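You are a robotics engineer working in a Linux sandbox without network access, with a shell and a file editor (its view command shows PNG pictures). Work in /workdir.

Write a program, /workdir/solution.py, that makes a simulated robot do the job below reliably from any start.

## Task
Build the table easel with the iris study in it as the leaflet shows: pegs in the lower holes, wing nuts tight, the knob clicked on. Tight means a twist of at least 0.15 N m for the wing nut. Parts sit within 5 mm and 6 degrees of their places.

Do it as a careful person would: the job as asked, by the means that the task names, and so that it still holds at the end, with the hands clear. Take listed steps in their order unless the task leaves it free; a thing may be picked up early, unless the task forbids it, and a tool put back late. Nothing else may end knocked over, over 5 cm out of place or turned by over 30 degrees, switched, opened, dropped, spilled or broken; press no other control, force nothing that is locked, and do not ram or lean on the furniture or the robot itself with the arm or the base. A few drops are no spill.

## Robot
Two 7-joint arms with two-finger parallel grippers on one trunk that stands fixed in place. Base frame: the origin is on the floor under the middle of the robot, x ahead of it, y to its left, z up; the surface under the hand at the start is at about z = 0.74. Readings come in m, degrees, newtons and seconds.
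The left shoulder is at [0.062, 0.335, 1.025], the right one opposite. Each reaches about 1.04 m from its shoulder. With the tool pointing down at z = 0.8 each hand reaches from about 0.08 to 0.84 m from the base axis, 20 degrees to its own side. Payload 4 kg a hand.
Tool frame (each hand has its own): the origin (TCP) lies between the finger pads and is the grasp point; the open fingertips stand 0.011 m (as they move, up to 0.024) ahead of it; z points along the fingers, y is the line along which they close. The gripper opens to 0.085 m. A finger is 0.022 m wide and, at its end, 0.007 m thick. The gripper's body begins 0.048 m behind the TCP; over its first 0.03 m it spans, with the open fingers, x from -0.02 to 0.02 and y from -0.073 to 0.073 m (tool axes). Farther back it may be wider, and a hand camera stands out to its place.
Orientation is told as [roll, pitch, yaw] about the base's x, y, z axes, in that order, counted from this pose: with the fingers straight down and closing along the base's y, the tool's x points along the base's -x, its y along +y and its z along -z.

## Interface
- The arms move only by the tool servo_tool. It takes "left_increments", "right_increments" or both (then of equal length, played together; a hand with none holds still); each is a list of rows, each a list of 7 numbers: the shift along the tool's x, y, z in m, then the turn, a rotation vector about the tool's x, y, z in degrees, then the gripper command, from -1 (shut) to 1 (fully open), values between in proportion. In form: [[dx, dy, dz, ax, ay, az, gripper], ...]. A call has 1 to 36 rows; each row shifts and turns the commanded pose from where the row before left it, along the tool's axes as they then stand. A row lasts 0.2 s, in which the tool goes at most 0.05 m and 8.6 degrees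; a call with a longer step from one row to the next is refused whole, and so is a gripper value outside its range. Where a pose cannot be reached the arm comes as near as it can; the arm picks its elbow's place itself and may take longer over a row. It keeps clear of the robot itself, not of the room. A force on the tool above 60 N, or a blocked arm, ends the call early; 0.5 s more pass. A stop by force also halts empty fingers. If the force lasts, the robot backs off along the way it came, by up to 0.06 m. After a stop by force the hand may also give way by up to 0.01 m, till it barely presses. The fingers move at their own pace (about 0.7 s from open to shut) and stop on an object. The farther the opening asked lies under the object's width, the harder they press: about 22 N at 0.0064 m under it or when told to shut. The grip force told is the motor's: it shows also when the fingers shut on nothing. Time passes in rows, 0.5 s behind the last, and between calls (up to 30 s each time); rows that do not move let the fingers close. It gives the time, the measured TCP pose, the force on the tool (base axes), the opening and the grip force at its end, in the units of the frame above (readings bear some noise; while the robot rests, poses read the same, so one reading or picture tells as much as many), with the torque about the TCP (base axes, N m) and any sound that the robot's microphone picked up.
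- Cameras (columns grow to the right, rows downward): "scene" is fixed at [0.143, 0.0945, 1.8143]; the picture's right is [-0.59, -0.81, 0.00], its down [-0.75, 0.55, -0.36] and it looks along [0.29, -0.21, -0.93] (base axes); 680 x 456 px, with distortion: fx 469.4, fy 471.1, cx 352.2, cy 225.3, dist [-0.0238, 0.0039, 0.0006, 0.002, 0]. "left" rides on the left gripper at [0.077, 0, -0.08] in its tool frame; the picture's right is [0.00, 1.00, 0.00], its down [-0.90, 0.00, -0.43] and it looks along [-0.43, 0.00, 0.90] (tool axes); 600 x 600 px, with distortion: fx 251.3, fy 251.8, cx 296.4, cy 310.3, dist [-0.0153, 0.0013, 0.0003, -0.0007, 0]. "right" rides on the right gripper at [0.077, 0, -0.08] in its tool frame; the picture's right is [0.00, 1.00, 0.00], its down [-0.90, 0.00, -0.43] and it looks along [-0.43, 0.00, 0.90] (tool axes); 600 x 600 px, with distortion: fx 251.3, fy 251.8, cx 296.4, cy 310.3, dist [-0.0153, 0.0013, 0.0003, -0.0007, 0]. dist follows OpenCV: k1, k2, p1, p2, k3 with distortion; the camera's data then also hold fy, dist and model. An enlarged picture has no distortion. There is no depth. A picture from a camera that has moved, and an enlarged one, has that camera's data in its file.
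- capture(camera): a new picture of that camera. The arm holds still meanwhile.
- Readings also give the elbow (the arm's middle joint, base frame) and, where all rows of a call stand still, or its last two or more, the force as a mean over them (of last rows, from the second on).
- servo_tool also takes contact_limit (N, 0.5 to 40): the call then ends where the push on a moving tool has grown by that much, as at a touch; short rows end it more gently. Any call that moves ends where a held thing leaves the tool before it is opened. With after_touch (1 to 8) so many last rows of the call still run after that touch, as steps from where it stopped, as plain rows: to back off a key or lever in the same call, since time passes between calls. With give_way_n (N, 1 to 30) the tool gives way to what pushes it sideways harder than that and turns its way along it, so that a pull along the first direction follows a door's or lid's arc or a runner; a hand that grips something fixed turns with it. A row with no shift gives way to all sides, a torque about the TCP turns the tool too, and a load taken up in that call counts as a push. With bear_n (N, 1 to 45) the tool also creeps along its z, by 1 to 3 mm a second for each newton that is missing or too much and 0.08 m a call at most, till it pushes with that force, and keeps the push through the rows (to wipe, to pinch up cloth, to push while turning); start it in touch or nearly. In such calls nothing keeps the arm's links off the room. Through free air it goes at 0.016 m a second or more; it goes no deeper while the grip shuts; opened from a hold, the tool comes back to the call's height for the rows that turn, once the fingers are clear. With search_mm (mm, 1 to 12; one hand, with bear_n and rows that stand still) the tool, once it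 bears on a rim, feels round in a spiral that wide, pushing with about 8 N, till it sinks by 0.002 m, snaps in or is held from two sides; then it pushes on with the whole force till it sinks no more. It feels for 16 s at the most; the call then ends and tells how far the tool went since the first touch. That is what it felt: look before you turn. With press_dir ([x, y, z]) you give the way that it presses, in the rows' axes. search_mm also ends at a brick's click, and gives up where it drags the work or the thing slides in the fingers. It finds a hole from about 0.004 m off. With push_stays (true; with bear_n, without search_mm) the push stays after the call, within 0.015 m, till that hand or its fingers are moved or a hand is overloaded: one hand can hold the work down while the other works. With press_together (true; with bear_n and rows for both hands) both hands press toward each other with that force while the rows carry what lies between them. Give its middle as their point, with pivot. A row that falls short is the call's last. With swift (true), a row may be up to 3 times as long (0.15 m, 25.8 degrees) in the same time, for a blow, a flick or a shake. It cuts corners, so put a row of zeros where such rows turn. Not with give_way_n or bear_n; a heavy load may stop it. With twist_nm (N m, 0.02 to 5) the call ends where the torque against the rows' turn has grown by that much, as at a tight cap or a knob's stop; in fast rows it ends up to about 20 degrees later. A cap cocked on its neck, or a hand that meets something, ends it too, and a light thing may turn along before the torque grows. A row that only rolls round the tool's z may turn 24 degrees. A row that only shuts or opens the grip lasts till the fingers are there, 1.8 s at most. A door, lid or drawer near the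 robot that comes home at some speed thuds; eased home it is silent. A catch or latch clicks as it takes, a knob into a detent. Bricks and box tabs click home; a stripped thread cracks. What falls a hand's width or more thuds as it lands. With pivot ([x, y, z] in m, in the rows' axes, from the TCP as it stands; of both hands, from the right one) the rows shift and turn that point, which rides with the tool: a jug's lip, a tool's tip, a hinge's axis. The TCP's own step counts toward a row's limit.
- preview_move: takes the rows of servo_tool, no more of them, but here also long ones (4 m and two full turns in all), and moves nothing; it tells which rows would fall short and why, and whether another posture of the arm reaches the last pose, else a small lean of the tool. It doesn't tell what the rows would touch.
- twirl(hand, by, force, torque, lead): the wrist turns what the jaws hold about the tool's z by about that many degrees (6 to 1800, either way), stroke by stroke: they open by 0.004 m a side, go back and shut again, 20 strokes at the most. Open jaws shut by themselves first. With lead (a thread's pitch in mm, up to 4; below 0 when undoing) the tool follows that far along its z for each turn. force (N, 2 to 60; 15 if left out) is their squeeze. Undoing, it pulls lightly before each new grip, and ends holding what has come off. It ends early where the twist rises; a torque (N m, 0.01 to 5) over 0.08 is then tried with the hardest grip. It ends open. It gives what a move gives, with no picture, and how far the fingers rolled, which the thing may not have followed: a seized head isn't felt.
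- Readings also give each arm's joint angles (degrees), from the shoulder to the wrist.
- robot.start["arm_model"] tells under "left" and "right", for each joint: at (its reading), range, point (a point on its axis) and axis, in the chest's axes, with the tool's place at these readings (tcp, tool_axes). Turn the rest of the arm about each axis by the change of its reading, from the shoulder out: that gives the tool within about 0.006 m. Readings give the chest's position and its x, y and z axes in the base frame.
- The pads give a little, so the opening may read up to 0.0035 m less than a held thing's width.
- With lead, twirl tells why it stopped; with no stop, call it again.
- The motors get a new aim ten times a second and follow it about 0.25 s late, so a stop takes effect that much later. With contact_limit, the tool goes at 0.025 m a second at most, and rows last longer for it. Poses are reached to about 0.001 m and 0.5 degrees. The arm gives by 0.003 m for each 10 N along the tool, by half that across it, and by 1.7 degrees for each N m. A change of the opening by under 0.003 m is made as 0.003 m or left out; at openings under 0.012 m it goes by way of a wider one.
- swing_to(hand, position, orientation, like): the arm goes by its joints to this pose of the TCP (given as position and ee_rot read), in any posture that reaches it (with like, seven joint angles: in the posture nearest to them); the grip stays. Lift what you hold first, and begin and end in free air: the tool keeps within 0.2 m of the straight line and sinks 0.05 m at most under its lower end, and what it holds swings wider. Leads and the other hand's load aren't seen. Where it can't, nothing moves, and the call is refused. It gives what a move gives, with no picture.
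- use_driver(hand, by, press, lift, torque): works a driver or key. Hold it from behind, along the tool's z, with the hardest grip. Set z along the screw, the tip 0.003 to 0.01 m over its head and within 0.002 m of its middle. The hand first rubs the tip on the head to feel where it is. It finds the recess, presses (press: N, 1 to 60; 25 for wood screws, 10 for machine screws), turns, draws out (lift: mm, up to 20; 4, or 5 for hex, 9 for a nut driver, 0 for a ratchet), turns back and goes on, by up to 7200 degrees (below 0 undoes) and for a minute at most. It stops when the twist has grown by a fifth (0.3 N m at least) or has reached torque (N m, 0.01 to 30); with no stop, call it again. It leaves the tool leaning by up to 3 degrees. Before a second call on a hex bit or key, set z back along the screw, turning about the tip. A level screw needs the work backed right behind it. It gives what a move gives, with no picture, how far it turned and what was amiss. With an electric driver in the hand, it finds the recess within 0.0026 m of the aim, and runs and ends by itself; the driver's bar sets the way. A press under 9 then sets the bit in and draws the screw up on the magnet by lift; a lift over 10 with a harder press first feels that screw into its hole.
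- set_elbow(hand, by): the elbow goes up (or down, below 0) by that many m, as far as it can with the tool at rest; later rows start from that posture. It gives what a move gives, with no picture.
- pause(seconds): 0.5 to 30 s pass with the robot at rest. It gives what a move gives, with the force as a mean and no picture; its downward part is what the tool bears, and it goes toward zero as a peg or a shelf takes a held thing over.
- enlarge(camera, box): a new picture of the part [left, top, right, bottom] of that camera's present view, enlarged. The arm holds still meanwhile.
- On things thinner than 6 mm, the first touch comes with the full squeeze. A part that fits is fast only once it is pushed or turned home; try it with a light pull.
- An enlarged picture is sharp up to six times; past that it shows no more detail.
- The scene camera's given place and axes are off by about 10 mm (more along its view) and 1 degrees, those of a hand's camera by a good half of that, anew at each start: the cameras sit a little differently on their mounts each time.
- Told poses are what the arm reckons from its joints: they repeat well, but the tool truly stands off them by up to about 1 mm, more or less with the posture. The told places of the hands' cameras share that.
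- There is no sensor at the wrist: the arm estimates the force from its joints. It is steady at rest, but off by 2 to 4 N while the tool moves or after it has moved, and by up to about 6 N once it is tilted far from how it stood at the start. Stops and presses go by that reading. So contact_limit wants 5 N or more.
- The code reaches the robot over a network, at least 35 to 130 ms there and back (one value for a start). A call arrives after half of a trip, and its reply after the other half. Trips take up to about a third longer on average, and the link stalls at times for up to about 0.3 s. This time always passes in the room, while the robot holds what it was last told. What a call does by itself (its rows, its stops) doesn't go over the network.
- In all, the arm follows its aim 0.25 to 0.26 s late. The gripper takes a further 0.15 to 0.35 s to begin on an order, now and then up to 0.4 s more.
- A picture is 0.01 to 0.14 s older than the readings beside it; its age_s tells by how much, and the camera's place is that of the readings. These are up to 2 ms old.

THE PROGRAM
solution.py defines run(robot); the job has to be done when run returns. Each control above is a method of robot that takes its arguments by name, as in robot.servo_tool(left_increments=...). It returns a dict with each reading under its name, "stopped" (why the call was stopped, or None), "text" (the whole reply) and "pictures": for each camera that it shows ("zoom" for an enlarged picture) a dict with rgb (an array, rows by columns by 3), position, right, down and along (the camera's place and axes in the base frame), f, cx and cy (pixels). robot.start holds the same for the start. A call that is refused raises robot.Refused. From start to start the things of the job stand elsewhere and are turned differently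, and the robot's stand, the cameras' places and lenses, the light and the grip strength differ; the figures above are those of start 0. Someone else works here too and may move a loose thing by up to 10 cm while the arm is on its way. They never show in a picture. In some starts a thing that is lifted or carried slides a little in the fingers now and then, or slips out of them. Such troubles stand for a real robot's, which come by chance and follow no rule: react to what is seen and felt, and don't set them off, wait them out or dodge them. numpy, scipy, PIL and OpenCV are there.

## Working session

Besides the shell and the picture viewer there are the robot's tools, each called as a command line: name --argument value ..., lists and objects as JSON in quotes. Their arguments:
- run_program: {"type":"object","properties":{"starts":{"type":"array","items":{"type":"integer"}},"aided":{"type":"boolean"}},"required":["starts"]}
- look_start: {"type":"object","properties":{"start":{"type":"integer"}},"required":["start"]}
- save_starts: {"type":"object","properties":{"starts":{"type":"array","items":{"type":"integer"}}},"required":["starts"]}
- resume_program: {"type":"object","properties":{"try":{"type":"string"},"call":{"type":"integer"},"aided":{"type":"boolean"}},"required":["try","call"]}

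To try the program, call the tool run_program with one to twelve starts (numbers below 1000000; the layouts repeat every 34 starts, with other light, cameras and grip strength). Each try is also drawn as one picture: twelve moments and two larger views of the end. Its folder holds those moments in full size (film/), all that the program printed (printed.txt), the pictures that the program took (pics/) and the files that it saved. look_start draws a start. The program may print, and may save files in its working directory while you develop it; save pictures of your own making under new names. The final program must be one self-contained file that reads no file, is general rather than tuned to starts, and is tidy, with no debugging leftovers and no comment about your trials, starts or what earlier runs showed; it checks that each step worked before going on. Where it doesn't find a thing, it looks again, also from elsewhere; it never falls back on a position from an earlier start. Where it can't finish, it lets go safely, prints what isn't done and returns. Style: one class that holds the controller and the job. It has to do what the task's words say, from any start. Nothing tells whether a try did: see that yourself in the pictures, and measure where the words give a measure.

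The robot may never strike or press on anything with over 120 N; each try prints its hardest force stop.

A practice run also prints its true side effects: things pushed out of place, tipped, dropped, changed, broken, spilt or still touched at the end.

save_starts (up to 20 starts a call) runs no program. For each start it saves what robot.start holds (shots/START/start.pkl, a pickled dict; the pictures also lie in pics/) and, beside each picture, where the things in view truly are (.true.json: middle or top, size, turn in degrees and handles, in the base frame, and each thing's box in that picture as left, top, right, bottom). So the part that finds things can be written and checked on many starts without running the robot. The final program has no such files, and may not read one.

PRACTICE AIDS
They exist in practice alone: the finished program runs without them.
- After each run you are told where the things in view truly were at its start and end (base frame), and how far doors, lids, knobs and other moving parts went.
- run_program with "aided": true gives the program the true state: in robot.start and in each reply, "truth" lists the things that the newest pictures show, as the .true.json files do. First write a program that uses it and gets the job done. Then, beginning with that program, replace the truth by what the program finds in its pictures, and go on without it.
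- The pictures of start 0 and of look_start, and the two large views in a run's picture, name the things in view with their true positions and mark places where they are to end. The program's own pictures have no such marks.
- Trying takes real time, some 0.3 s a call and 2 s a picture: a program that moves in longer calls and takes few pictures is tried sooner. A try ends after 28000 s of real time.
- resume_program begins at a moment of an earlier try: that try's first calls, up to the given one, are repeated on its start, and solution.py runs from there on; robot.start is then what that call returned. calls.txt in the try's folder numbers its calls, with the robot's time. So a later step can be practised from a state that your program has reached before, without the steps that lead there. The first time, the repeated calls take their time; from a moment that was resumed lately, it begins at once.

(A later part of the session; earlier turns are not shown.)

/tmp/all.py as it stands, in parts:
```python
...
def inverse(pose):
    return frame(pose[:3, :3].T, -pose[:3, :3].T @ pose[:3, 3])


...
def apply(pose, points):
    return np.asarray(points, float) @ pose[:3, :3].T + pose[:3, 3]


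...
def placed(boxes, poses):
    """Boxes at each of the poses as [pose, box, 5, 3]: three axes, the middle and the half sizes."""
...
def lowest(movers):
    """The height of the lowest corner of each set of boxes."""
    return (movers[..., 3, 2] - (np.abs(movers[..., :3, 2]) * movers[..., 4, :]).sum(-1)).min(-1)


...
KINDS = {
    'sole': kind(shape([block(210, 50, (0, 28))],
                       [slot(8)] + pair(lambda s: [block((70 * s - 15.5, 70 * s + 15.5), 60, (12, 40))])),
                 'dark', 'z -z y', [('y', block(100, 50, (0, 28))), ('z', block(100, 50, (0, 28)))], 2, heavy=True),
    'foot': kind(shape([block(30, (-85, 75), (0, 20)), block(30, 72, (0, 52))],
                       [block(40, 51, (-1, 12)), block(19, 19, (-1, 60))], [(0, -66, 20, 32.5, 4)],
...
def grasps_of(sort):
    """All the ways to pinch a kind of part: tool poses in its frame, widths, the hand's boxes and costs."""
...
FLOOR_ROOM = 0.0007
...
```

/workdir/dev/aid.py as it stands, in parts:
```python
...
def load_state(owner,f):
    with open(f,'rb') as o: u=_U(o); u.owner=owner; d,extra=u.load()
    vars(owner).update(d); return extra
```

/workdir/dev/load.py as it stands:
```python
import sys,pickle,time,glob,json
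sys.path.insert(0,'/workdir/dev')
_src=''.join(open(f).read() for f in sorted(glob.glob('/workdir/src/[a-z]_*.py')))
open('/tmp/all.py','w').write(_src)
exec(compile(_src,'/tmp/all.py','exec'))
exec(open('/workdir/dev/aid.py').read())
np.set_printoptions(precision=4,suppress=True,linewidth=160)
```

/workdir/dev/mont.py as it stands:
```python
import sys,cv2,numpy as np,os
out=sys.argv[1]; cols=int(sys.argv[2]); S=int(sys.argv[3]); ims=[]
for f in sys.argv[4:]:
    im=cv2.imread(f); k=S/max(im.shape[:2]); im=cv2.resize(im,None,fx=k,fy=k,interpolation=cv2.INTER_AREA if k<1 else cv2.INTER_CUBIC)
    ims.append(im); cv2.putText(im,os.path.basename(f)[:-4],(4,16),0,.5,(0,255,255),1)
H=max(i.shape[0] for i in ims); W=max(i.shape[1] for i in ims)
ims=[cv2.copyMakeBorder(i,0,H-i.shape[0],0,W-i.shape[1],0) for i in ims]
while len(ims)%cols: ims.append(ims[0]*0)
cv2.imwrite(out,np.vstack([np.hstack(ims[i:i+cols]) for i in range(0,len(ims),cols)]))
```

```bash
cd /workdir && grep -E "^With|PLAN" runs/042_start4/printed.txt | sed -e 's/camup//g' -e 's/ cpu.*//' -e 's/([^)]*)//g' | cut -c1-100 | awk '{k=$3 $4 $5 $6 $7 $8; if(k!=p) print; p=k}' | head -70; grep TRUE runs/042_start4/printed.txt | awk 'NR%3==0' | head -40
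```

```text
[39 #19] PLAN 1 peg right stage 2.37 w 14  tilt 0 dir 68  0.0 |  tilt 0 dir 30  0.0
[88 #33] PLAN 1 foot left seat 0.36 w 72  tilt 0 dir -49  0.0 |  tilt 0 dir -48  0.0
With 1 parts in place: the foot does not go into its seat.
[205 #133] PLAN 1 foot left seat 0.27 w 30  tilt 0 dir -140  -0.0 |  tilt 0 dir -137  -0.0
With 1 parts in place: the foot does not go into its seat.
[318 #233] PLAN 1 foot left seat 0.44 w 72  tilt 15 dir -50  -0.3 |  tilt 15 dir -47  -0.3
With 1 parts in place: the foot does not go into its seat.
[430 #333] PLAN 1 foot left seat 0.6 w 30  tilt 0 dir -139  0.0 |  tilt 0 dir -137  0.0
With 1 parts in place: the foot does not go into its seat.
[552 #436] PLAN 1 foot right seat 0.61 w 72  tilt 15 dir -40  -0.3 |  tilt 15 dir -48  -0.3
With 1 parts in place: the foot does not go into its seat.
[673 #536] PLAN 1 foot right seat 0.48 w 30  tilt 0 dir -129  -0.0 |  tilt 0 dir -138  -0.0
With 1 parts in place: the foot does not go into its seat.
[787 #636] PLAN 1 foot right seat 0.63 w 72  tilt 0 dir -50  -0.0 |  tilt 0 dir -48  -0.0
With 1 parts in place: the foot does not go into its seat.
[899 #737] PLAN 1 foot right seat 0.55 w 72  tilt 15 dir -39  0.3 |  tilt 15 dir -47  0.3
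With 1 parts in place: the foot does not go into its seat.
[1019 #841] PLAN 1 foot right seat 0.84 w 30  tilt 15 dir 41  0.3 |  tilt 15 dir 43  0.3
With 1 parts in place: the foot does not go into its seat.
[1139 #948] PLAN 1 foot right seat 0.94 w 30  tilt 15 dir 51  -0.3 |  tilt 15 dir 42  -0.3
With 1 parts in place: the foot does not go into its seat.
[1248 #1048] PLAN 1 foot right seat 1.02 w 72  tilt 15 dir -49  0.3 |  tilt 15 dir -46  0.3
[1294 #1087] PLAN 2 foot right seat 0.9 w 72  tilt 45 dir -39  0.7 |  tilt 45 dir -46  0.7
[1325 #1114] PLAN 3 upright left seat 2.68 w 18  tilt 30 dir -135  0.5 |  tilt 60 dir 44  -0.9
[1361 #1137] PLAN 4 upright right stage 3.07 w 18  tilt 15 dir 46  0.3 |  tilt 15 dir 30  0.3
[1392 #1153] PLAN 4 upright right seat 2.64 w 18  tilt 15 dir -150  -0.3 |  tilt 75 dir 44  1.0
[1423 #1175] PLAN 5 peg right seat 2.29 w 14  tilt 15 dir 45  -0.3 |  tilt 33 dir 106  -0.2
With 5 parts in place: the peg does not go into its seat.
[1531 #1279] PLAN 5 peg right seat 2.47 w 14  tilt 15 dir 30  0.3 |  tilt 33 dir -34  0.2
With 5 parts in place: a part is not where it was.
[1544 #1285] PLAN 5 peg right seat 2.57 w 14  tilt 15 dir 30  -0.3 |  tilt 33 dir -34  -0.2
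[1576 #1311] PLAN 6 peg right seat 2.47 w 14  tilt 15 dir 46  0.3 |  tilt 33 dir 90  0.2
[1610 #1340] PLAN 7 trough left seat 1.01 w 34  tilt 0 dir 49  -0.0 |  tilt 0 dir -99  0.0
[1652 #1368] PLAN 8 ledge right seat 3.81 w 58  tilt 30 dir -37  -0.5 |  tilt 30 dir 118  -0.5
[1704 #1397] PLAN 9 rail right seat 1.33 w 28  tilt 0 dir 133  -0.0 |  tilt 0 dir 106  -0.0
[1736 #1422] PLAN 10 nut right stage 1.67 w 34  tilt 0 dir -77  -0.0 |  tilt 58 dir 110  0.8
[1765 #1437] PLAN 10 nut left seat 1.06 w 13  tilt 0 dir -81  0.0 |  tilt 0 dir 142  -0.0
With 10 parts in place: the nut is not where it was.
[1786 #1448] PLAN 10 nut left seat 0.95 w 13  tilt 0 dir 0  0.0 |  tilt 0 dir 142  -0.0
[1942 #1522] PLAN 11 nut left stage 5.33 w 34  tilt 15 dir -11  0.3 |  tilt 15 dir -70  0.3
[1968 #1537] PLAN 11 nut left stage 8.07 w 9  tilt 12 dir 21  -0.2 |  tilt 30 dir 20  -0.5
[1986 #1551] PLAN 11 nut left stage 7.72 w 9  tilt 12 dir -160  0.2 |  tilt 30 dir -140  0.5
[2003 #1566] PLAN 11 nut left stage 7.65 w 9  tilt 12 dir -140  0.2 |  tilt 30 dir -140  0.5
[2019 #1580] PLAN 11 nut left stage 7.81 w 9  tilt 48 dir -140  0.7 |  tilt 30 dir -140  0.5
[2035 #1594] PLAN 11 nut right stage 2.87 w 34  tilt 60 dir 130  0.9 |  tilt 30 dir -10  -0.5
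With 11 parts in place: the nut lies otherwise than it seemed.
[2044 #1597] PLAN 11 nut left stage 7.89 w 9  tilt 12 dir -141  0.2 |  tilt 30 dir -140  0.5
[2067 #1612] PLAN 11 nut left stage 7.65 w 9  tilt 12 dir -140  0.2 |  tilt 30 dir -140  0.5
[2083 #1626] PLAN 11 nut right stage 2.87 w 34  tilt 60 dir 130  0.9 |  tilt 30 dir -10  -0.5
With 11 parts in place: the nut lies otherwise than it seemed.
[2092 #1629] PLAN 11 nut left stage 7.9 w 9  tilt 12 dir -139  0.2 |  tilt 30 dir -140  0.5
[2116 #1644] PLAN 11 nut left stage 7.81 w 9  tilt 48 dir -140  0.7 |  tilt 30 dir -140  0.5
[2133 #1659] PLAN 11 nut left stage 7.8 w 9  tilt 48 dir -140  0.7 |  tilt 30 dir -140  0.5
[2148 #1673] PLAN 11 nut left stage 7.65 w 9  tilt 12 dir -141  0.2 |  tilt 30 dir -140  0.5
[2164 #1687] PLAN 11 nut right stage 2.86 w 34  tilt 60 dir 130  0.9 |  tilt 30 dir -10  -0.5
With 11 parts in place: the nut lies otherwise than it seemed.
[2173 #1690] PLAN 11 nut left stage 7.9 w 9  tilt 12 dir -139  0.2 |  tilt 30 dir -140  0.5
[2196 #1705] PLAN 11 nut left stage 7.65 w 9  tilt 12 dir -139  0.2 |  tilt 30 dir -140  0.5
With 11 parts in place: the nut lies otherwise than it seemed.
[2198 #1707] PLAN 11 nut right stage 2.86 w 34  tilt 60 dir 131  0.9 |  tilt 30 dir -10  -0.5
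[2225 #1722] PLAN 11 nut right seat 1.49 w 13  tilt 0 dir 0  0.0 |  tilt 0 dir -160  0.0
[2381 #1789] PLAN 12 mast left seat 2.35 w 10  tilt 30 dir -138  -0.5 |  tilt 60 dir -63  0.9
[2434 #1816] PLAN 13 study left seat 1.17 w 12  tilt 15 dir -60  0.3 |  tilt 15 dir -63  0.3
[2475 #1844] PLAN 14 clamp left seat 0.85 w 47  tilt 0 dir 143  -0.0 |  tilt 0 dir 115  -0.0
[2512 #1870] PLAN 15 knob left seat 1.42 w 22  tilt 15 dir -67  0.3 |  tilt 15 dir -63  0.3
[1608 #1338]     TRUE ledge peg [ 69.8 -11.1  69.    1.8  87. ]
[1828 #1480]     TRUE picture ledge [ -0.5 -10.6  83.7  -0.    0. ]
[2244 #1736]     TRUE ledge peg [ 69.9 -14.2  69.6   4.3  85. ]
[2343 #1775]     TRUE picture ledge [ -1.1 -11.7  82.9  -1.1   1. ]
[2368 #1781]     TRUE picture ledge [ -1.1 -11.7  82.9  -1.1   1. ]
[2380 #1787]     TRUE picture ledge [ -1.4 -10.3  81.9  -1.1   0. ]
[2390 #1790]     TRUE picture ledge [ -0.6 -11.5  83.1   0.7   0. ]
[2503 #1863]     TRUE ledge peg [ 69.4 -15.6  68.7   5.7  83. ]
[2570 #1910]     TRUE picture ledge [ -0.6 -10.   82.    0.6   0. ]
```

```bash
cd /workdir && grep -nE "look upright|detect|LOSE upright" runs/042_start8/printed.txt | head -24 | cut -c1-200; ls runs/042_start8/f020*
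```

```text
4:[37 #19]   detect left 0.7 [('foot', [0.618, 0.177, 0.766]), ('upright', [0.521, 0.156, 0.749]), ('trough', [0.502, 0.267, 0.748]), ('nut', [0.42, 0.057, 0.746]), ('mast', [0.507, 0.202, 0.752]), ('
6:[37 #19]   detect scene 0.75 [('foot', [0.629, 0.18, 0.766]), ('foot', [0.895, -0.019, 0.766]), ('upright', [0.527, 0.158, 0.749]), ('upright', [0.863, 0.008, 0.749]), ('peg', [0.712, -0.106, 0.747]
7:[37 #19]   detect scene 0.75 [('ledge', [1.029, -0.2, 0.748])] cpu 2.36
8:[37 #19]   detect left 0.75 [('knob', [0.627, -0.113, 0.748])] cpu 1.81
9:[37 #19]   detect scene 0.65 [('sole', [0.713, 0.062, 0.754])] cpu 1.28
21:[96 #36]   look upright mark 0.95 True share 0.91 scores [82, 68] up [-0. -1.  0.] moved [0.68 0.05] 0.09 true [-1.17 -1.09 -0.  ]
25:[114 #48]   look upright mark 0.95 True share 0.95 scores [89, 67] up [ 0. -1.  0.] moved [-0.09  1.53] 0.01 true [-0.95 -2.07  0.  ]
80:[286 #142]   look upright mark 0.98 True share 1.0 scores [65, 49] up [-0. -1. -0.] moved [-1.48  0.9 ] 0.44 true [-0.5  -1.93  0.  ]
118:[408 #206]   look upright mark 0.46 True share 0.47 scores [9, 0] up [-0. -1.  0.] moved [-0.45  1.6 ] 1.02 true [-0.77 -1.82  0.  ]
119:[408 #206]   LOSE upright disbelieve
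121:[408 #207]   detect right 0.72 [('upright', [0.845, -0.009, 0.749])] cpu 0.75
123:[410 #209]   look upright mark 0.97 True share 1.0 scores [65, 70] up [ 1. -0.  0.] moved [-0.41 -0.31] 0.1 true [-2.51  1.05  0.  ]
126:[413 #211]   look upright mark 0.9 True share 1.0 scores [68, 62] up [ 1. -0.  0.] moved [0.39 0.25] 0.03 true [-2.86  0.76  0.  ]
129:[428 #223]   look upright mark 0.9 True share 1.0 scores [67, 62] up [1. 0. 0.] moved [ 1.05 -0.  ] 0.03 true [-2.04  0.99  0.  ]
133:[436 #226]   look upright mark 0.94 True share 1.0 scores [53, 50] up [1. 0. 0.] moved [-1.26  3.16] 0.02 true [-0.75 -2.18  0.  ]
627:[1142 #812]   detect right 0.72 [] cpu 0.5
628:[1146 #814]   detect scene 0.72 [('study', [0.766, 0.133, 0.82])] cpu 1.56
803:[1397 #1027]   detect left 0.72 [] cpu 0.5
804:[1402 #1029]   detect scene 0.72 [('study', [0.773, 0.138, 0.819])] cpu 1.49
895:[1522 #1126]   detect right 0.72 [] cpu 0.39
896:[1530 #1128]   detect scene 0.72 [('study', [0.777, 0.147, 0.82])] cpu 1.48
991:[1704 #1243]   detect right 0.72 [('peg', [0.596, -0.063, 0.747])] cpu 0.58
996:[1746 #1251]   detect right 0.72 [('peg', [0.616, -0.068, 0.747])] cpu 0.57
1001:[1788 #1259]   detect right 0.72 [('peg', [0.634, -0.073, 0.747])] cpu 0.52
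runs/042_start8/f0204_look_peg.jpg
runs/042_start8/f0206_look_upright.jpg
runs/042_start8/f0209_look_upright.jpg
```

```bash
cd /workdir && for s in 4 3 11; do echo == $s; grep -E "TRUE ledge peg|PLAN.*seat" runs/042_start$s/printed.txt | sed -e 's/ w .*//' | awk '/TRUE/{f=1} f' | head -32 | cut -c1-80; done
```

```text
== 4
[1576 #1311]     TRUE ledge peg [-70.4 -11.6  68.7   0.8  87. ]
[1576 #1311] PLAN 6 peg right seat 2.47
[1603 #1332]     TRUE ledge peg [ 69.3 -23.2  69.7  -0.1  90. ]
[1608 #1338]     TRUE ledge peg [ 69.8 -11.1  69.    1.8  87. ]
[1610 #1340] PLAN 7 trough left seat 1.01
[1652 #1368] PLAN 8 ledge right seat 3.81
[1704 #1397] PLAN 9 rail right seat 1.33
[1765 #1437] PLAN 10 nut left seat 1.06
[1786 #1448] PLAN 10 nut left seat 0.95
[1939 #1519]     TRUE ledge peg [-71.  -13.3  68.9  -2.1  86. ]
[1947 #1523]     TRUE ledge peg [ 70.5 -11.5  68.6   4.5  85. ]
[2225 #1722] PLAN 11 nut right seat 1.49
[2244 #1736]     TRUE ledge peg [ 69.9 -14.2  69.6   4.3  85. ]
[2343 #1775]     TRUE ledge peg [ 68.1 -17.   67.8   2.9  85. ]
[2360 #1779]     TRUE ledge peg [-71.1 -16.2  68.   -2.1  83. ]
[2381 #1789] PLAN 12 mast left seat 2.35
[2390 #1790]     TRUE ledge peg [-71.4 -17.7  69.2  -2.3  83. ]
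[2390 #1790]     TRUE ledge peg [ 69.1 -16.   69.    4.7  84. ]
[2426 #1811]     TRUE ledge peg [-70.5 -16.8  68.1  -2.6  83. ]
[2434 #1816] PLAN 13 study left seat 1.17
[2473 #1842]     TRUE ledge peg [ 69.5 -15.7  67.8   5.6  83. ]
[2475 #1844] PLAN 14 clamp left seat 0.85
[2503 #1863]     TRUE ledge peg [ 69.4 -15.6  68.7   5.7  83. ]
[2512 #1870] PLAN 15 knob left seat 1.42
[2540 #1890]     TRUE ledge peg [ 69.  -17.2  67.5   5.5  82. ]
[2557 #1904]     TRUE ledge peg [-70.1 -18.6  67.4  -2.3  80. ]
== 3
[329 #202]     TRUE ledge peg [-70.8 -10.3  68.7   3.3  87. ]
[329 #202] PLAN 6 peg right seat 2.13
[365 #226]     TRUE ledge peg [ 71.1 -22.2  69.6   0.2  90. ]
[370 #232]     TRUE ledge peg [70.8 -9.4 68.6  1.1 87. ]
[372 #234] PLAN 7 trough left seat 1.16
[443 #278] PLAN 8 ledge right seat 2.55
[480 #303] PLAN 9 rail right seat 1.0
[544 #345] PLAN 10 nut right seat 0.87
[626 #391]     TRUE ledge peg [-69.3 -12.2  67.8   2.   86. ]
[626 #391]     TRUE ledge peg [ 69.6 -11.4  67.7   2.   86. ]
== 11
[442 #247]     TRUE ledge peg [-69.7 -10.7  68.6  -0.1  87. ]
[464 #261] PLAN 6 peg right seat 2.28
[493 #282]     TRUE ledge peg [ 69.4 -22.   70.1  -0.1  90. ]
[496 #286]     TRUE ledge peg [-70.2 -10.2  69.7  -0.1  87. ]
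[498 #288]     TRUE ledge peg [ 69.7 -10.6  69.4  -0.2  87. ]
[500 #290] PLAN 7 trough left seat 1.01
[544 #316] PLAN 8 ledge right seat 4.51
[591 #340]     TRUE ledge peg [ 70.8 -11.9  68.4   0.9  86. ]
[591 #340]     TRUE ledge peg [-69.2 -11.6  68.6  -1.1  86. ]
[593 #342] PLAN 9 rail right seat 1.1
[631 #369] PLAN 10 nut left seat 1.03
[657 #384]     TRUE ledge peg [ 71.2 -10.5  69.3   2.2  86. ]
[687 #402]     TRUE ledge peg [ 70.4 -10.9  68.4   1.5  86. ]
[791 #438]     TRUE ledge peg [-70.3 -12.5  67.9  -4.1  86. ]
```

```bash
cd /workdir && awk '/PLAN 1 foot/{n++} n==1' runs/042_start4/printed.txt | grep -v "call servo" | cut -c1-190 | head -40
```

```text
[88 #33] PLAN 1 foot left seat 0.36 w 72 (0.506,0.131,0.777) tilt 0 dir -49 camup 0.0 | (0.530,0.043,0.777) tilt 0 dir -48 camup 0.0 cpu 0.66
[88 #33]     swing 2 right [ 46.  34.  11. 103.  -9.  43.  -1.] -> [-80.  13. -80.  90.  13.  88. 115.] 
[98 #36]   look foot mark 0.91 True share 0.96 scores [111, 49, -23, -27] up [-0.  0.  1.] moved [ 0.2 -0.4] 0.02 true [-0.69  0.01 -0.  ]
[98 #36]   verify left 
[98 #37]   verify scene foot 0.91, (foot 0.74), (upright 0.77), upright 0.79, peg 0.87, peg 0.79, trough 0.83, ledge 0.90, rail 0.99, nut 0.86, nut 0.80, (mast 0.94), (study 0.86), clamp 1.0
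[110 #43]   hold True 275 0.91 slid [-0.16 -0.26 -0.41] [-0.36  0.43 -0.08] true [ 0.02  0.17 -0.91]
[110 #43]   easel 138 0.96 [ 0.37 -0.49  0.09 -0.64]
[112 #45]   meas approach off [ 0.44  0.14 23.37] [ 0.47 -0.3  -0.06] part [280.     0.94] mates [173.     0.91] F [-1.2 -1.4  3.3]
[112 #45]   insight [ 89.83 180.74]
[113 #47]   meas insert off [ 0.44  0.38 23.21] [ 0.55 -0.22  0.  ] part [283.     0.94] mates [171.     0.89] F [-2.1 -1.6  4.8]
[119 #52]   push drive left 25.88 F [-0.5 -0.4  2.1]
[120 #54]   meas drive off [-0.33  0.11 29.61] [-0.24  0.05  0.16] part [285.     0.93] mates [154.     0.97] F [-0.5 -0.6  1.7]
[125 #58]   push drive left 25.44 F [0.3 0.2 0.5]
[126 #60]   meas drive off [-0.43  0.08 27.9 ] [-0.04 -0.15 -0.1 ] part [286.     0.94] mates [158.     0.95] F [ 0.2  0.2 -1.9]
[131 #64]   push drive left 25.47 F [ 0.3 -0.2  2.3]
[132 #66]   meas drive off [ 0.83  0.33 28.58] [0.36 0.07 0.3 ] part [284.     0.93] mates [157.     0.96] F [0.5 0.3 1.2]
[136 #70]   push drive left 25.5 F [-0.1 -1.3  2.4]
[137 #72]   meas drive off [-1.1  -0.09 27.79] [0.14 0.14 0.08] part [284.     0.95] mates [160.     0.96] F [-0.4 -0.3  1.2]
[142 #76]   push drive left 25.81 F [1.1 0.6 1.1]
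[143 #78]   meas drive off [-1.26 -0.25 28.04] [-0.38 -0.01  0.07] part [291.     0.95] mates [158.     0.97] F [ 0.6  0.2 -0.4]
[148 #82]   push drive left 24.99 F [0.  0.2 2.3]
[149 #84]   meas drive off [ 2.1  -0.05 27.49] [ 0.   -0.17 -0.15] part [287.     0.95] mates [157.     0.98] F [0.1 1.  0.3]
[154 #88]   push drive left 25.37 F [ 0.4 -0.3  2.5]
[154 #90]   meas drive off [-1.99  0.2  27.6 ] [0.15 0.24 0.11] part [284.     0.95] mates [156.     0.97] F [0.4 1.  0.2]
[159 #94]   push drive left 26.0 F [-2.  -0.7  1. ]
[160 #96]   meas drive off [ 0.52 -0.07 28.32] [ 0.03 -0.11 -0.2 ] part [291.     0.94] mates [157.     0.97] F [-0.8 -0.9  0.8]
[165 #100]   push drive left 25.69 F [-1.3  0.2  3.3]
[166 #102]   meas drive off [ 1.63  0.09 27.73] [ 0.02 -0.09 -0.24] part [292.     0.94] mates [156.     0.97] F [-0.8  0.   1. ]
[171 #106]   push drive left 25.48 F [ 0.1 -0.4  2.1]
[172 #108]   meas drive off [-1.71 -0.22 27.74] [-0.35 -0.09  0.09] part [284.     0.96] mates [157.     0.97] F [ 0.5 -0.1 -0.6]
[177 #112]   push drive left 25.53 F [-0.7 -0.6  1.1]
[177 #114]   meas drive off [ 0.83 -0.1  27.42] [ 0.07 -0.24 -0.19] part [284.     0.94] mates [157.     0.99] F [ 0.1 -0.6  0. ]
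[182 #118]   push drive left 25.31 F [-1.4 -0.5  0.8]
[183 #120]   meas drive off [ 1.71 -0.15 27.62] [ 0.09 -0.04  0.14] part [286.     0.95] mates [155.     0.96] F [-0.9 -0.4 -1. ]
With 1 parts in place: the foot does not go into its seat.
[184 #121]   push <genexpr> left 1.52 F [-1.5 -0.5  2. ]
[192 #124]   hold True 275 0.94 slid [-0.06 -0.03 -0.05] [-0.05 -0.12 -0.03] true [-0.81  0.53  0.02]
[195 #126]   push lay left 1.61 F [-2.6 -0.6  2.9]
[199 #129]   look foot mark 0.91 True share 0.97 scores [113, 52, -34, -45] up [-0.  0.  1.] moved [-0.38 -0.22] 0.24 true [ 0.19  0.99 -0.  ]
[199 #129]   verify left 
```

```bash
cd /workdir && ls runs/042_start8/film | tail -5; python3 dev/mont.py /tmp/m.jpg 2 640 runs/042_start8/f0206_look_upright.jpg runs/042_start8/f0209_look_upright.jpg $(ls runs/042_start8/film/* | tail -2) && ls runs/042_start4/f004*
```

```text
07_919s.png
08_1077s.png
09_1259s.png
10_1551s.png
11_1815s.png
runs/042_start4/f0043_easel.jpg
runs/042_start4/f0043_hold_foot.jpg
runs/042_start4/f0045_meas_foot.jpg
runs/042_start4/f0047_meas_foot.jpg
```

View /tmp/m.jpg

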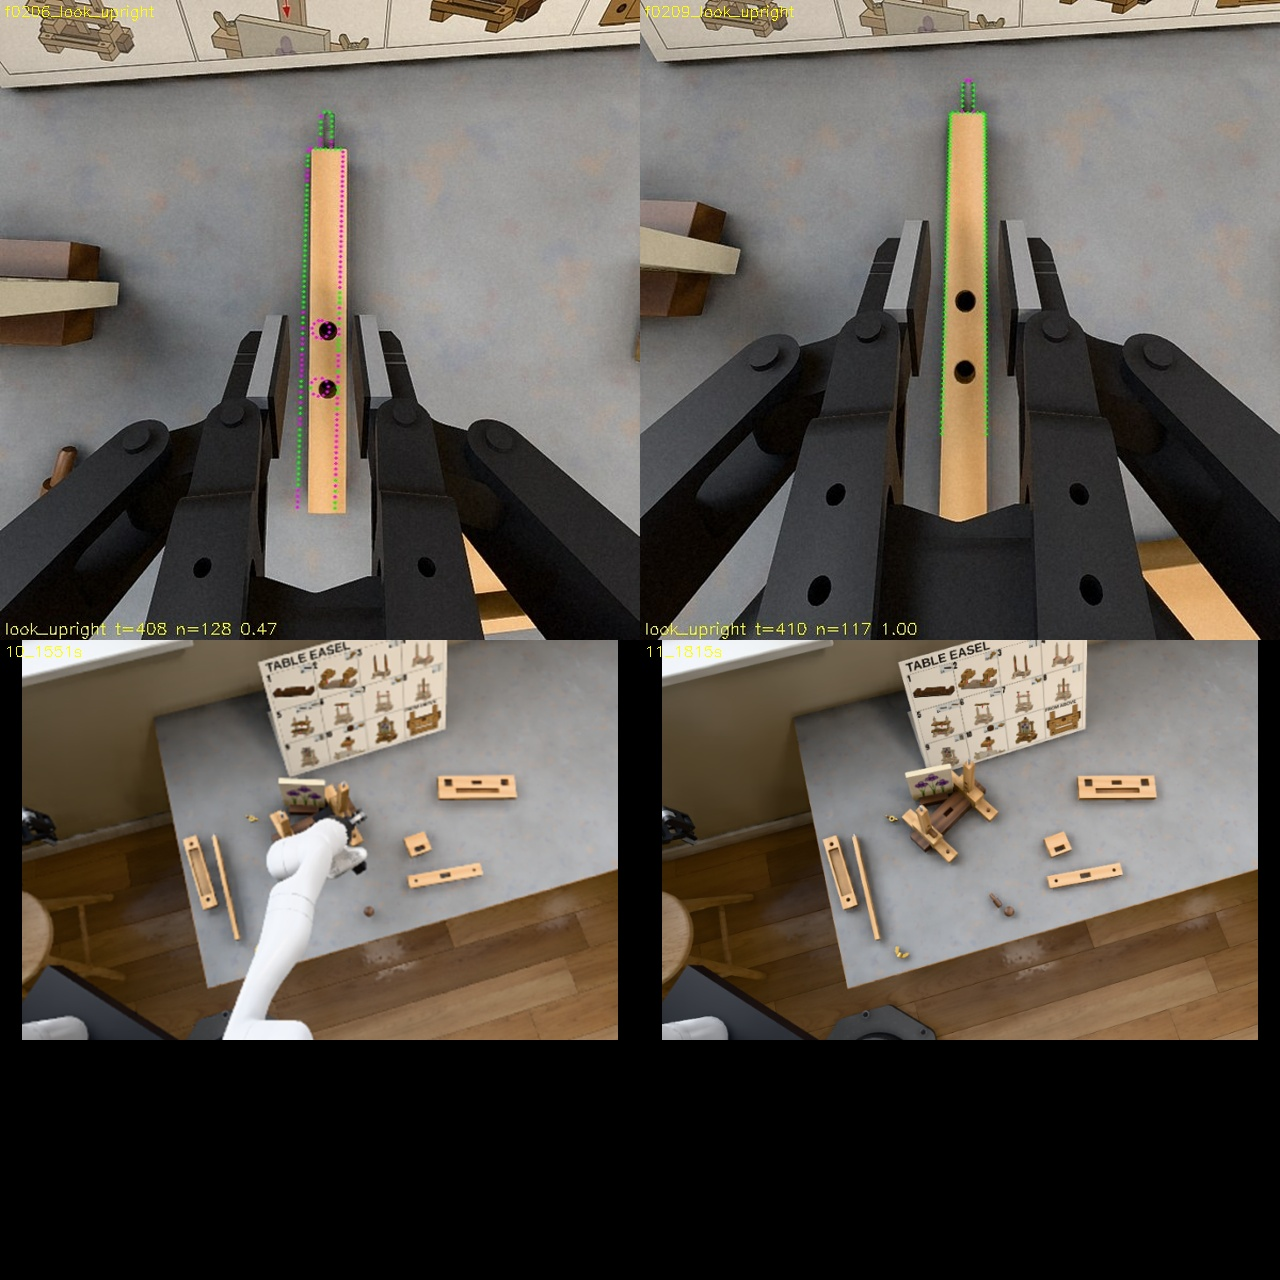

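```bash
cd /workdir && cat > /tmp/t.py <<'E'
exec(open('/workdir/dev/load.py').read())
sort=KINDS['nut']; g=grasps_of(sort)
print(np.unique(g.width,return_counts=True))
for r in sort.rests:
    tools=r@g.tool; low=lowest(placed(g.boxes,tools)[:,:4]); ok=(low>FLOOR_ROOM)&(lowest(placed(g.boxes,tools)[:,4:])>.004)&(tools[:,2,2]<.3)
    print(r[2,:3],[(round(g.width[i]*1e3),round(float(np.degrees(np.arccos(-tools[i,2,2])))),round(low[i]*1e3,1)) for i in np.nonzero(ok)[0][::2]])
for rest,lean in sort.layings:
    tools=rest@lean@g.tool; low=lowest(placed(g.boxes,tools)); ok=(low>FLOOR_ROOM)&(tools[:,2,2]<-.1)
    print('lay',(rest@lean)[2,:3],[(round(g.width[i]*1e3),round(float(np.degrees(np.arccos(-tools[i,2,2])))),round(low[i]*1e3,1)) for i in np.nonzero(ok)[0][::2]])
E
python3 /tmp/t.py | sed 's/np.float64//g'; awk '/PLAN 5 peg/{n++} n==1' runs/042_start4/printed.txt | grep -v "call servo" | cut -c1-170 | head -32; grep -n "def lookalikes" -A28 src/e_find.py
```

```text
(array([0.0092, 0.013 , 0.033 , 0.034 ]), array([24,  2,  8, 72]))
[0. 1. 0.] [(34, 0, (0.9)), (34, 60, (0.9)), (34, 45, (0.9)), (34, 30, (0.9)), (34, 15, (0.9)), (34, 15, (0.9)), (34, 30, (0.9)), (34, 45, (0.9)), (34, 61, (4.1)), (34, 46, (3.7)), (34, 1, (4.4)), (34, 14, (4.4)), (34, 29, (4.1)), (9, 30, (4.0)), (9, 45, (3.4)), (9, 30, (4.0)), (9, 45, (3.4)), (9, 60, (4.0))]
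[0. 0. 1.] [(13, 0, (2.7)), (34, 30, (1.0)), (34, 30, (1.0))]
[0.309  0.9511 0.    ] [(33, 0, (0.9)), (9, 48, (3.5)), (9, 12, (4.8)), (9, 27, (3.6)), (9, 42, (3.5))]
[-0.309   0.9511  0.    ] [(33, 0, (0.9)), (9, 12, (4.8)), (9, 27, (3.6)), (9, 42, (3.5)), (9, 48, (3.5))]
[ 0.      0.8572 -0.515 ] [(34, 0, (0.9)), (34, 60, (0.9)), (34, 45, (0.9)), (34, 30, (0.9)), (34, 15, (0.9)), (34, 15, (0.9)), (34, 30, (0.9)), (34, 45, (0.9))]
lay [0. 0. 1.] [(13, 0, (2.7)), (34, 30, (1.0)), (34, 30, (1.0))]
lay [0.     0.5299 0.848 ] [(34, 58, (2.6)), (34, 28, (2.9)), (34, 13, (7.0)), (34, 2, (10.7)), (34, 29, (3.5))]
lay [ 0.     -0.5299  0.848 ] [(34, 58, (2.6)), (34, 28, (2.9)), (34, 13, (7.0)), (34, 2, (10.7)), (34, 29, (3.5))]
lay [0. 1. 0.] [(34, 0, (0.9)), (34, 60, (0.9)), (34, 45, (0.9)), (34, 30, (0.9)), (34, 15, (0.9)), (34, 15, (0.9)), (34, 30, (0.9)), (34, 45, (0.9)), (34, 61, (4.1)), (34, 46, (3.7)), (34, 1, (4.4)), (34, 14, (4.4)), (34, 29, (4.1)), (9, 30, (4.0)), (9, 45, (3.4)), (9, 30, (4.0)), (9, 45, (3.4)), (9, 60, (4.0))]
[1423 #1175] PLAN 5 peg right seat 2.29 w 14 (0.492,-0.177,0.768) tilt 15 dir 45 camup -0.3 | (0.522,0.007,0.828) tilt 33 dir 106 camup -0.2 cpu 1.12
[1423 #1175]     swing 2 right [ -35.   76.  -47.  132. -148.   55. -130.] -> [  39.   17.   32.  105.  -24.   50. -130.] 
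[1433 #1178]   look peg mark 0.71 True share 0.84 scores [32] up [-0.  1.  0.] moved [0.51 0.78] 0.42 true [-1.66 -0.16  0.  ]
[1433 #1178]   verify right 
[1433 #1179]   verify scene (peg 0.00), peg 0.65, trough 0.93, ledge 0.90, rail 0.99, nut 0.87, nut 0.80, mast 0.99, study 0.77, (clamp 1.00), (knob 0.86)
[1442 #1185]   hold True 64 0.73 slid [-0.21  0.03 -0.32] [0.01 0.07 0.02] true [-2.24  0.25 -0.06]
[1442 #1185]   easel 282 0.85 [ 0.94  0.91  0.4  -0.64]
[1444 #1187]   meas approach off [  0.94 -24.13   0.27] [-0.46  0.05 -0.46] part [64.    0.72] mates [87.    0.85] F [ 1.3 -2.   0.6]
[1444 #1187]   insight [ 15.04 324.27]
[1445 #1189]   meas insert off [  1.15 -21.94  -0.52] [ 0.07 -0.07 -0.06] part [63.    0.71] mates [85.    0.79] F [ 1.8 -2.5  0.5]
[1451 #1194]   push drive left 1.68 F [-2.9 -3.9  1.7]
[1451 #1195]   easel 264 0.69 [ -0.24   0.44 -15.42]
[1451 #1195]   meas drive off [  1.07 -16.43   0.52] [-0.18 -0.21  1.49] part [58.    0.74] mates [80.    0.86] F [-2.9 -3.9  1.7]
[1452 #1197]   easel 248 0.62 [ 0.09 -0.19  1.32]
[1452 #1197]   meas drive off [  1.99 -20.63  -0.05] [-0.16 -0.1   1.58] part [64.    0.77] mates [83.    0.83] F [ 1.1 -1.6  0. ]
[1457 #1200]   push drive left 1.86 F [-1.5 -3.2  1.9]
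[1457 #1201]   easel 260 0.57 [ -0.41   0.63 -20.69]
[1457 #1201]   meas drive off [  1.52 -17.58  -0.54] [ 0.1  -0.05  1.  ] part [62.    0.76] mates [80.    0.78] F [-1.5 -3.2  1.9]
[1458 #1203]   easel 247 0.72 [ -0.03   1.84 -11.13]
[1458 #1203]   meas drive off [  1.39 -20.57  -0.34] [0.13 0.19 1.2 ] part [63.    0.67] mates [82.    0.83] F [ 1.5 -0.8  0.4]
[1462 #1206]   push drive left 1.56 F [-2.1 -2.9  2.9]
[1462 #1207]   easel 262 0.74 [-0.09 -0.47  2.71]
[1462 #1207]   meas drive off [  1.03 -16.52   0.36] [-0.02 -0.03  0.9 ] part [57.    0.75] mates [79.    0.87] F [-2.1 -2.9  2.9]
[1464 #1209]   easel 246 0.8 [ -0.21   0.81 -14.45]
[1464 #1209]   meas drive off [  1.34 -21.31  -0.57] [0.44 0.06 0.95] part [64.    0.75] mates [84.    0.89] F [1.9 0.  1.8]
[1468 #1212]   push drive left 1.88 F [-1.2 -4.1  0.2]
[1468 #1213]   easel 268 0.69 [-0.26 -0.84  4.18]
[1468 #1213]   meas drive off [  1.95 -17.46  -0.28] [-0.1  -0.24  1.29] part [61.    0.67] mates [78.    0.81] F [-1.2 -4.1  0.2]
[1469 #1215]   easel 261 0.82 [  0.68   0.21 -16.31]
[1469 #1215]   meas drive off [  2.21 -20.63   0.58] [0.   0.15 1.38] part [60.    0.68] mates [83.    0.87] F [ 1.8 -0.9  0.3]
[1473 #1218]   push drive left 1.85 F [-2.1 -5.1  1.2]
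[1473 #1219]   easel 276 0.79 [-1.5   0.19  8.56]
83:def lookalikes(sort, pose):
84-    """The pose of a lying part, and the others with much the same outline: rolled, turned over or end for end."""
85-    rests, poses = sorted(sort.rests, key=lambda rest: -rest[2, :3] @ pose[2, :3]), []
86-    for rest in rests:
87-        facing, other = rest[2, :3] @ rests[0][2, :3], pose @ inverse(rests[0]) @ rest
88-        for each in [other] * bool(facing > 0.75) if sort.small else [other, flipped(sort, other)] * bool(abs(facing) > 0.75):
89-            if all(apart(each @ alike, known)[1] > 10 for known in poses for alike in sort.alike):
90-                poses.append(each)
91-    return poses
92-
93-
94-def painted(view, pose):
95-    """Above 0 if the view shows the irises on the front of the study or none on its back; below 0 the other way round."""
96-    verdict, image = 0.0, view.image.astype(np.float32) + 8
97-    violet = np.where(silhouette(view, view.blockers), np.nan, np.log(image[..., 2] / image[..., 1]))
98-    x, z = np.meshgrid(np.linspace(-0.04, 0.04, 30), np.linspace(0.03, 0.135, 40))
99-    for side in (-1, 1):
100-        face = apply(inverse(view.pose) @ pose, np.stack([x, np.full(x.shape, side * 0.006), z], -1))
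101-        facing = -side * unit(face.mean((0, 1))) @ (inverse(view.pose) @ pose)[:3, 1]
102-        values = look_up(view, violet, face)
103-        if facing > 0.15 and np.isfinite(values).mean() > 0.7:
104-            verdict -= side * facing * np.clip((values > np.nanmedian(values) + 0.3).mean() / 0.04 - 1, -0.5, 1)
105-    return verdict
106-
107-
108-def board_outline():
109-    """The probes round the leaflet."""
110-    points, sides = [], []
111-    for side, out in enumerate(np.array([(0, 0, -1), (-1, 0, 0), (1, 0, 0), (0, 0, 1)])):
```

```bash
cd /workdir && cd runs/042_start4 && python3 ../../dev/mont.py /tmp/m.jpg 3 500 f1189_meas_peg.jpg f1195_meas_peg.jpg f1209_meas_peg.jpg && awk '/PLAN 5 peg/{n++} n==1' printed.txt | grep "meas drive" | awk 'NR%2==1' | cut -c1-100 | tail -8; awk '/PLAN 5 peg/{n++} n==3' printed.txt | grep -E "meas|hold" | cut -c1-130 | head -6; cd ..; grep -h -B4 -A1 "hold" 042_start{4,8,11}/printed.txt | grep -A5 "look nut" | grep hold | cut -c1-120 | head -12
```

```text
[1473 #1219]   meas drive off [  3.36 -17.95  -0.  ] [0.01 0.2  1.08] part [62.    0.73] mates [77. 
[1478 #1225]   meas drive off [  2.43 -17.91  -0.57] [-0.52 -0.03  1.58] part [60.    0.75] mates [8
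[1485 #1232]   meas drive off [  3.26 -18.17  -1.03] [0.09 0.   1.43] part [61.    0.69] mates [82. 
[1490 #1238]   meas drive off [  0.98 -15.69   0.67] [-0.07 -0.56  1.19] part [55.    0.65] mates [7
[1496 #1244]   meas drive off [  3.13 -17.97  -0.95] [-0.36  0.22  1.34] part [61.    0.74] mates [8
[1502 #1251]   meas drive off [  2.63 -17.78   1.39] [-0.23  0.25  1.42] part [63.    0.76] mates [7
[1507 #1257]   meas drive off [  3.45 -17.81  -0.18] [-0.14  0.24  1.15] part [61.    0.79] mates [7
[1512 #1263]   meas drive off [  3.79 -17.75  -2.43] [-0.2   0.26  1.08] part [61.    0.79] mates [7
[1560 #1295]   hold True 56 0.66 slid [-0.21 -0.02 -0.99] [-0.03 -0.18 -0.13] true [-0.87 -0.77 -0.33]
[1563 #1297]   meas approach off [  0.77 -23.26  -0.45] [-0.47 -0.16  0.05] part [64.    0.69] mates [92.    0.91] F [-1.7  0.   0
[1564 #1299]   meas insert off [  0.47 -22.18  -0.25] [-0.22  0.2   0.09] part [58.    0.67] mates [93.   0.9] F [-1.9  0.   0.4]
[1569 #1304]   meas drive off [  0.13 -11.45   0.24] [-0.06  0.07  0.16] part [54.    0.74] mates [72.    0.93] F [-2.3 -1.4  0. ]
[1570 #1306]   meas drive off [ 0.14 -5.17  0.24] [-0.03 -0.05 -0.1 ] part [51.    0.82] mates [66.    0.92] F [-3.2 -0.6  2.3]
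[1572 #1308]   meas drive off [ 0.28 -0.35  0.56] [-0.25 -0.05  0.01] part [36.    0.86] mates [57.    0.91] F [-5.7 -1.7  1.7]
[1758 #1432]   hold True 235 0.8 slid [ 0.24 -0.05 -0.12] [-0.23 -0.44  0.48] true [-1.95  1.63  0.96]
[1799 #1457]   hold True 90 0.79 slid [-0.2   0.15 -0.15] [ 0.15 -0.43 -0.07] true [-0.02  0.11 -0.27]
[1961 #1532]   hold True 221 0.81 slid [ 0.68  0.12 -0.98] [-0.14 -1.21  0.02] true [-0.37  0.78 -1.12]
[1980 #1546]   hold True 132 0.67 slid [-0.47  0.12  0.53] [-0.01 -2.09 -0.04] true [-0.51 -0.14  0.9 ]
[1996 #1560]   hold True 88 0.76 slid [ 1.08 -0.04 -1.47] [-0.19  2.39  0.27] true [ 0.62  0.11 -2.44]
[2013 #1575]   hold True 91 0.84 slid [ 0.76  0.01 -0.51] [-0.11  0.86  0.27] true [ 0.36 -0.05 -1.49]
[2029 #1589]   hold True 97 0.79 slid [-0.52  0.32  0.68] [-0.01 -0.26  0.1 ] true [ 0.55 -0.12 -0.06]
[2062 #1607]   hold True 102 0.76 slid [-0.15  0.3   0.09] [0.22 2.2  0.  ] true [-0.2  -0.54 -0.61]
[2077 #1621]   hold True 100 0.79 slid [-0.09  0.31  0.15] [0.15 2.05 0.13] true [ 0.57 -0.71  0.35]
[2110 #1639]   hold True 101 0.71 slid [-0.48  0.32  0.59] [ 0.12  0.69 -0.01] true [ 0.78 -0.45  0.95]
[2126 #1653]   hold True 84 0.8 slid [ 1.18 -0.04 -1.36] [-0.13 -2.21  0.25] true [ 0.15  0.65 -1.92]
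[2142 #1668]   hold True 109 0.74 slid [ 0.13  0.35 -0.28] [ 0.19  2.67 -0.01] true [ 0.77  0.03 -0.85]
```

View /tmp/m.jpg

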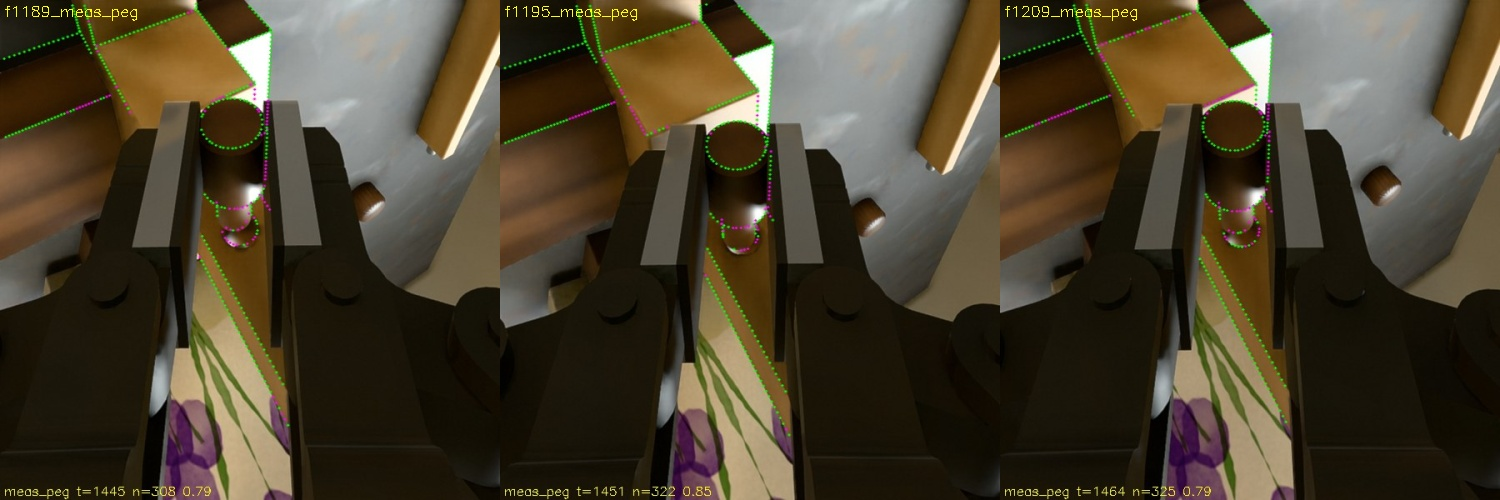

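```bash
cd /workdir/runs/042_start4 && sed -n 1186,1196p calls.txt | cut -c1-260; ls pics | sed -n 1,3p; ls | grep -v jpg | grep -v state | head; ls state11*
```

```text
1186 1443.7 s servo_tool
1187 1443.8 s enlarge
1188 1444.8 s servo_tool
1189 1444.9 s enlarge
1190 1446.5 s servo_tool
1191 1447.9 s servo_tool
1192 1448.9 s servo_tool
1193 1450.3 s servo_tool
1194 1451.0 s servo_tool
1195 1451.1 s enlarge
1196 1452.5 s servo_tool
000_left.json
000_left.png
000_right.json
calls.txt
film
film.png
pics
printed.txt
solution.py
state1114.pkl
state1137.pkl
state1153.pkl
state1175.pkl
```

```bash
cd /workdir/runs/042_start4 && ls pics | wc -l; ls pics | sed -n '400,403p'; cat > /tmp/t.py <<'E'
exec(open('/workdir/dev/load.py').read())
import os
class O: pass
o=O(); load_state(o,'state1175.pkl')
calls=[l.split() for l in open('calls.txt')]
pic=[int(c[0]) for c in calls if c[0].isdigit() and c[-1] in('enlarge','capture')]
fs=sorted(f for f in os.listdir('pics') if f.endswith('.json') and not f.startswith('000') and 'true' not in f)
print(len(pic),len(fs),fs[:3],fs[-2:])
off={}
for l in open('printed.txt'):
    m=re.match(r'\[\d+ #(\d+)\]\s+meas (\w+) off \[(.*?)\]',l)
    if m: off[int(m[1])]=m[2],m[3]
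p0=None
for c,f in zip(pic,fs):
    if 1185<=c<=1265:
        j=json.load(open('pics/'+f)); p=apply(inverse(o.site),j['position'])*1e3
        if c==1189: p0=p
        print(c,f,(p-(p0 if p0 is not None else p)).round(2),off.get(c))
E
python3 /tmp/t.py
```

```text
936
1586_zoom.png
1588_zoom.json
1588_zoom.png
1589_zoom.json
465 465 ['004_scene.json', '005_zoom.json', '006_zoom.json'] ['995_zoom.json', '998_zoom.json']
1185 1806_zoom.json [0. 0. 0.] None
1187 1809_zoom.json [0. 0. 0.] ('approach', '  0.94 -24.13   0.27')
1189 1812_zoom.json [0. 0. 0.] ('insert', '  1.15 -21.94  -0.52')
1195 1819_zoom.json [ -1.44  -6.74 -24.31] ('drive', '  1.07 -16.43   0.52')
1197 1830_zoom.json [ -0.63  -7.92 -24.11] ('drive', '  1.99 -20.63  -0.05')
1201 183_zoom.json [ -73.23   23.2  -179.18] ('drive', '  1.52 -17.58  -0.54')
1203 1841_zoom.json [ -0.57  -7.43 -24.01] ('drive', '  1.39 -20.57  -0.34')
1207 1856_zoom.json [94.33 54.98  6.05] ('drive', '  1.03 -16.52   0.36')
1209 1860_zoom.json [-237.61  198.86 -202.89] ('drive', '  1.34 -21.31  -0.57')
1213 1861_zoom.json [  84.04 -182.54  731.4 ] ('drive', '  1.95 -17.46  -0.28')
1215 1867_zoom.json [-39.53  14.37 224.56] ('drive', '  2.21 -20.63   0.58')
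1219 1869_zoom.json [-37.68  11.8  204.56] ('drive', '  3.36 -17.95  -0.  ')
1221 1872_zoom.json [-38.28  12.06 223.96] ('drive', '  3.81 -19.9   -0.4 ')
1225 1875_zoom.json [-39.89  12.39 204.26] ('drive', '  2.43 -17.91  -0.57')
1227 1881_zoom.json [-38.43  12.74   4.66] ('drive', '  1.83 -21.21   0.03')
1232 1884_zoom.json [-96.87  29.6   37.39] ('drive', '  3.26 -18.17  -1.03')
1234 1886_zoom.json [-29.12 113.9   -6.27] ('drive', '  3.69 -19.66  -0.19')
1238 1887_zoom.json [  84.04 -182.54  731.4 ] ('drive', '  0.98 -15.69   0.67')
1240 1893_zoom.json [  4.23 -64.35  34.37] ('drive', '  2.04 -22.78   0.58')
1244 1895_zoom.json [ 14.7  -24.42  16.  ] ('drive', '  3.13 -17.97  -0.95')
1246 1898_zoom.json [-149.1   -83.1    34.36] ('drive', '  2.32 -20.15  -0.93')
1251 189_zoom.json [ -73.06   24.83 -179.38] ('drive', '  2.63 -17.78   1.39')
1253 1900_zoom.json [-148.06  -82.29   33.06] ('drive', '  2.06 -20.44   1.38')
1257 1903_zoom.json [ 12.7  -26.52  14.4 ] ('drive', '  3.45 -17.81  -0.18')
1259 1909_zoom.json [ 15.39 -25.88  -1.4 ] ('drive', '  2.33 -19.12   0.43')
1263 1912_zoom.json [ -1.31 -20.3   65.59] ('drive', '  3.79 -17.75  -2.43')
1265 1915_zoom.json [  63.8  -180.68 -160.32] ('drive', '  2.27 -20.45  -1.72')
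```

```bash
cd /workdir/runs/042_start4 && sed -i "s/^print(len(pic).*/fs.sort(key=lambda f:int(f.split('_')[0]))/" /tmp/t.py && python3 /tmp/t.py | head -20
```

```text
1185 1243_zoom.json [0. 0. 0.] None
1187 1245_zoom.json [0. 0. 0.] ('approach', '  0.94 -24.13   0.27')
1189 1247_zoom.json [0. 0. 0.] ('insert', '  1.15 -21.94  -0.52')
1195 1253_zoom.json [0.48 9.49 1.51] ('drive', '  1.07 -16.43   0.52')
1197 1255_zoom.json [0.45 4.82 0.4 ] ('drive', '  1.99 -20.63  -0.05')
1201 1259_zoom.json [-3.09 11.24 -0.4 ] ('drive', '  1.52 -17.58  -0.54')
1203 1261_zoom.json [-3.86  7.83 -0.1 ] ('drive', '  1.39 -20.57  -0.34')
1207 1265_zoom.json [-6.44 15.13  1.5 ] ('drive', '  1.03 -16.52   0.36')
1209 1267_zoom.json [-7.17 10.16  0.6 ] ('drive', '  1.34 -21.31  -0.57')
1213 1271_zoom.json [-8.93 18.6   1.9 ] ('drive', '  1.95 -17.46  -0.28')
1215 1273_zoom.json [-8.28 15.08  2.7 ] ('drive', '  2.21 -20.63   0.58')
1219 1277_zoom.json [-11.27  22.08   2.4 ] ('drive', '  3.36 -17.95  -0.  ')
1221 1279_zoom.json [-11.57  19.74   1.7 ] ('drive', '  3.81 -19.9   -0.4 ')
1225 1283_zoom.json [-15.42  26.87   2.9 ] ('drive', '  2.43 -17.91  -0.57')
1227 1285_zoom.json [-16.05  23.46   3.19] ('drive', '  1.83 -21.21   0.03')
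1232 1290_zoom.json [-18.68  30.4    1.59] ('drive', '  3.26 -18.17  -1.03')
1234 1292_zoom.json [-18.63  27.99   1.99] ('drive', '  3.69 -19.66  -0.19')
1238 1296_zoom.json [-23.    36.59   3.59] ('drive', '  0.98 -15.69   0.67')
1240 1298_zoom.json [-23.76  29.57   3.79] ('drive', '  2.04 -22.78   0.58')
1244 1303_zoom.json [-24.33  38.82   2.39] ('drive', '  3.13 -17.97  -0.95')
```

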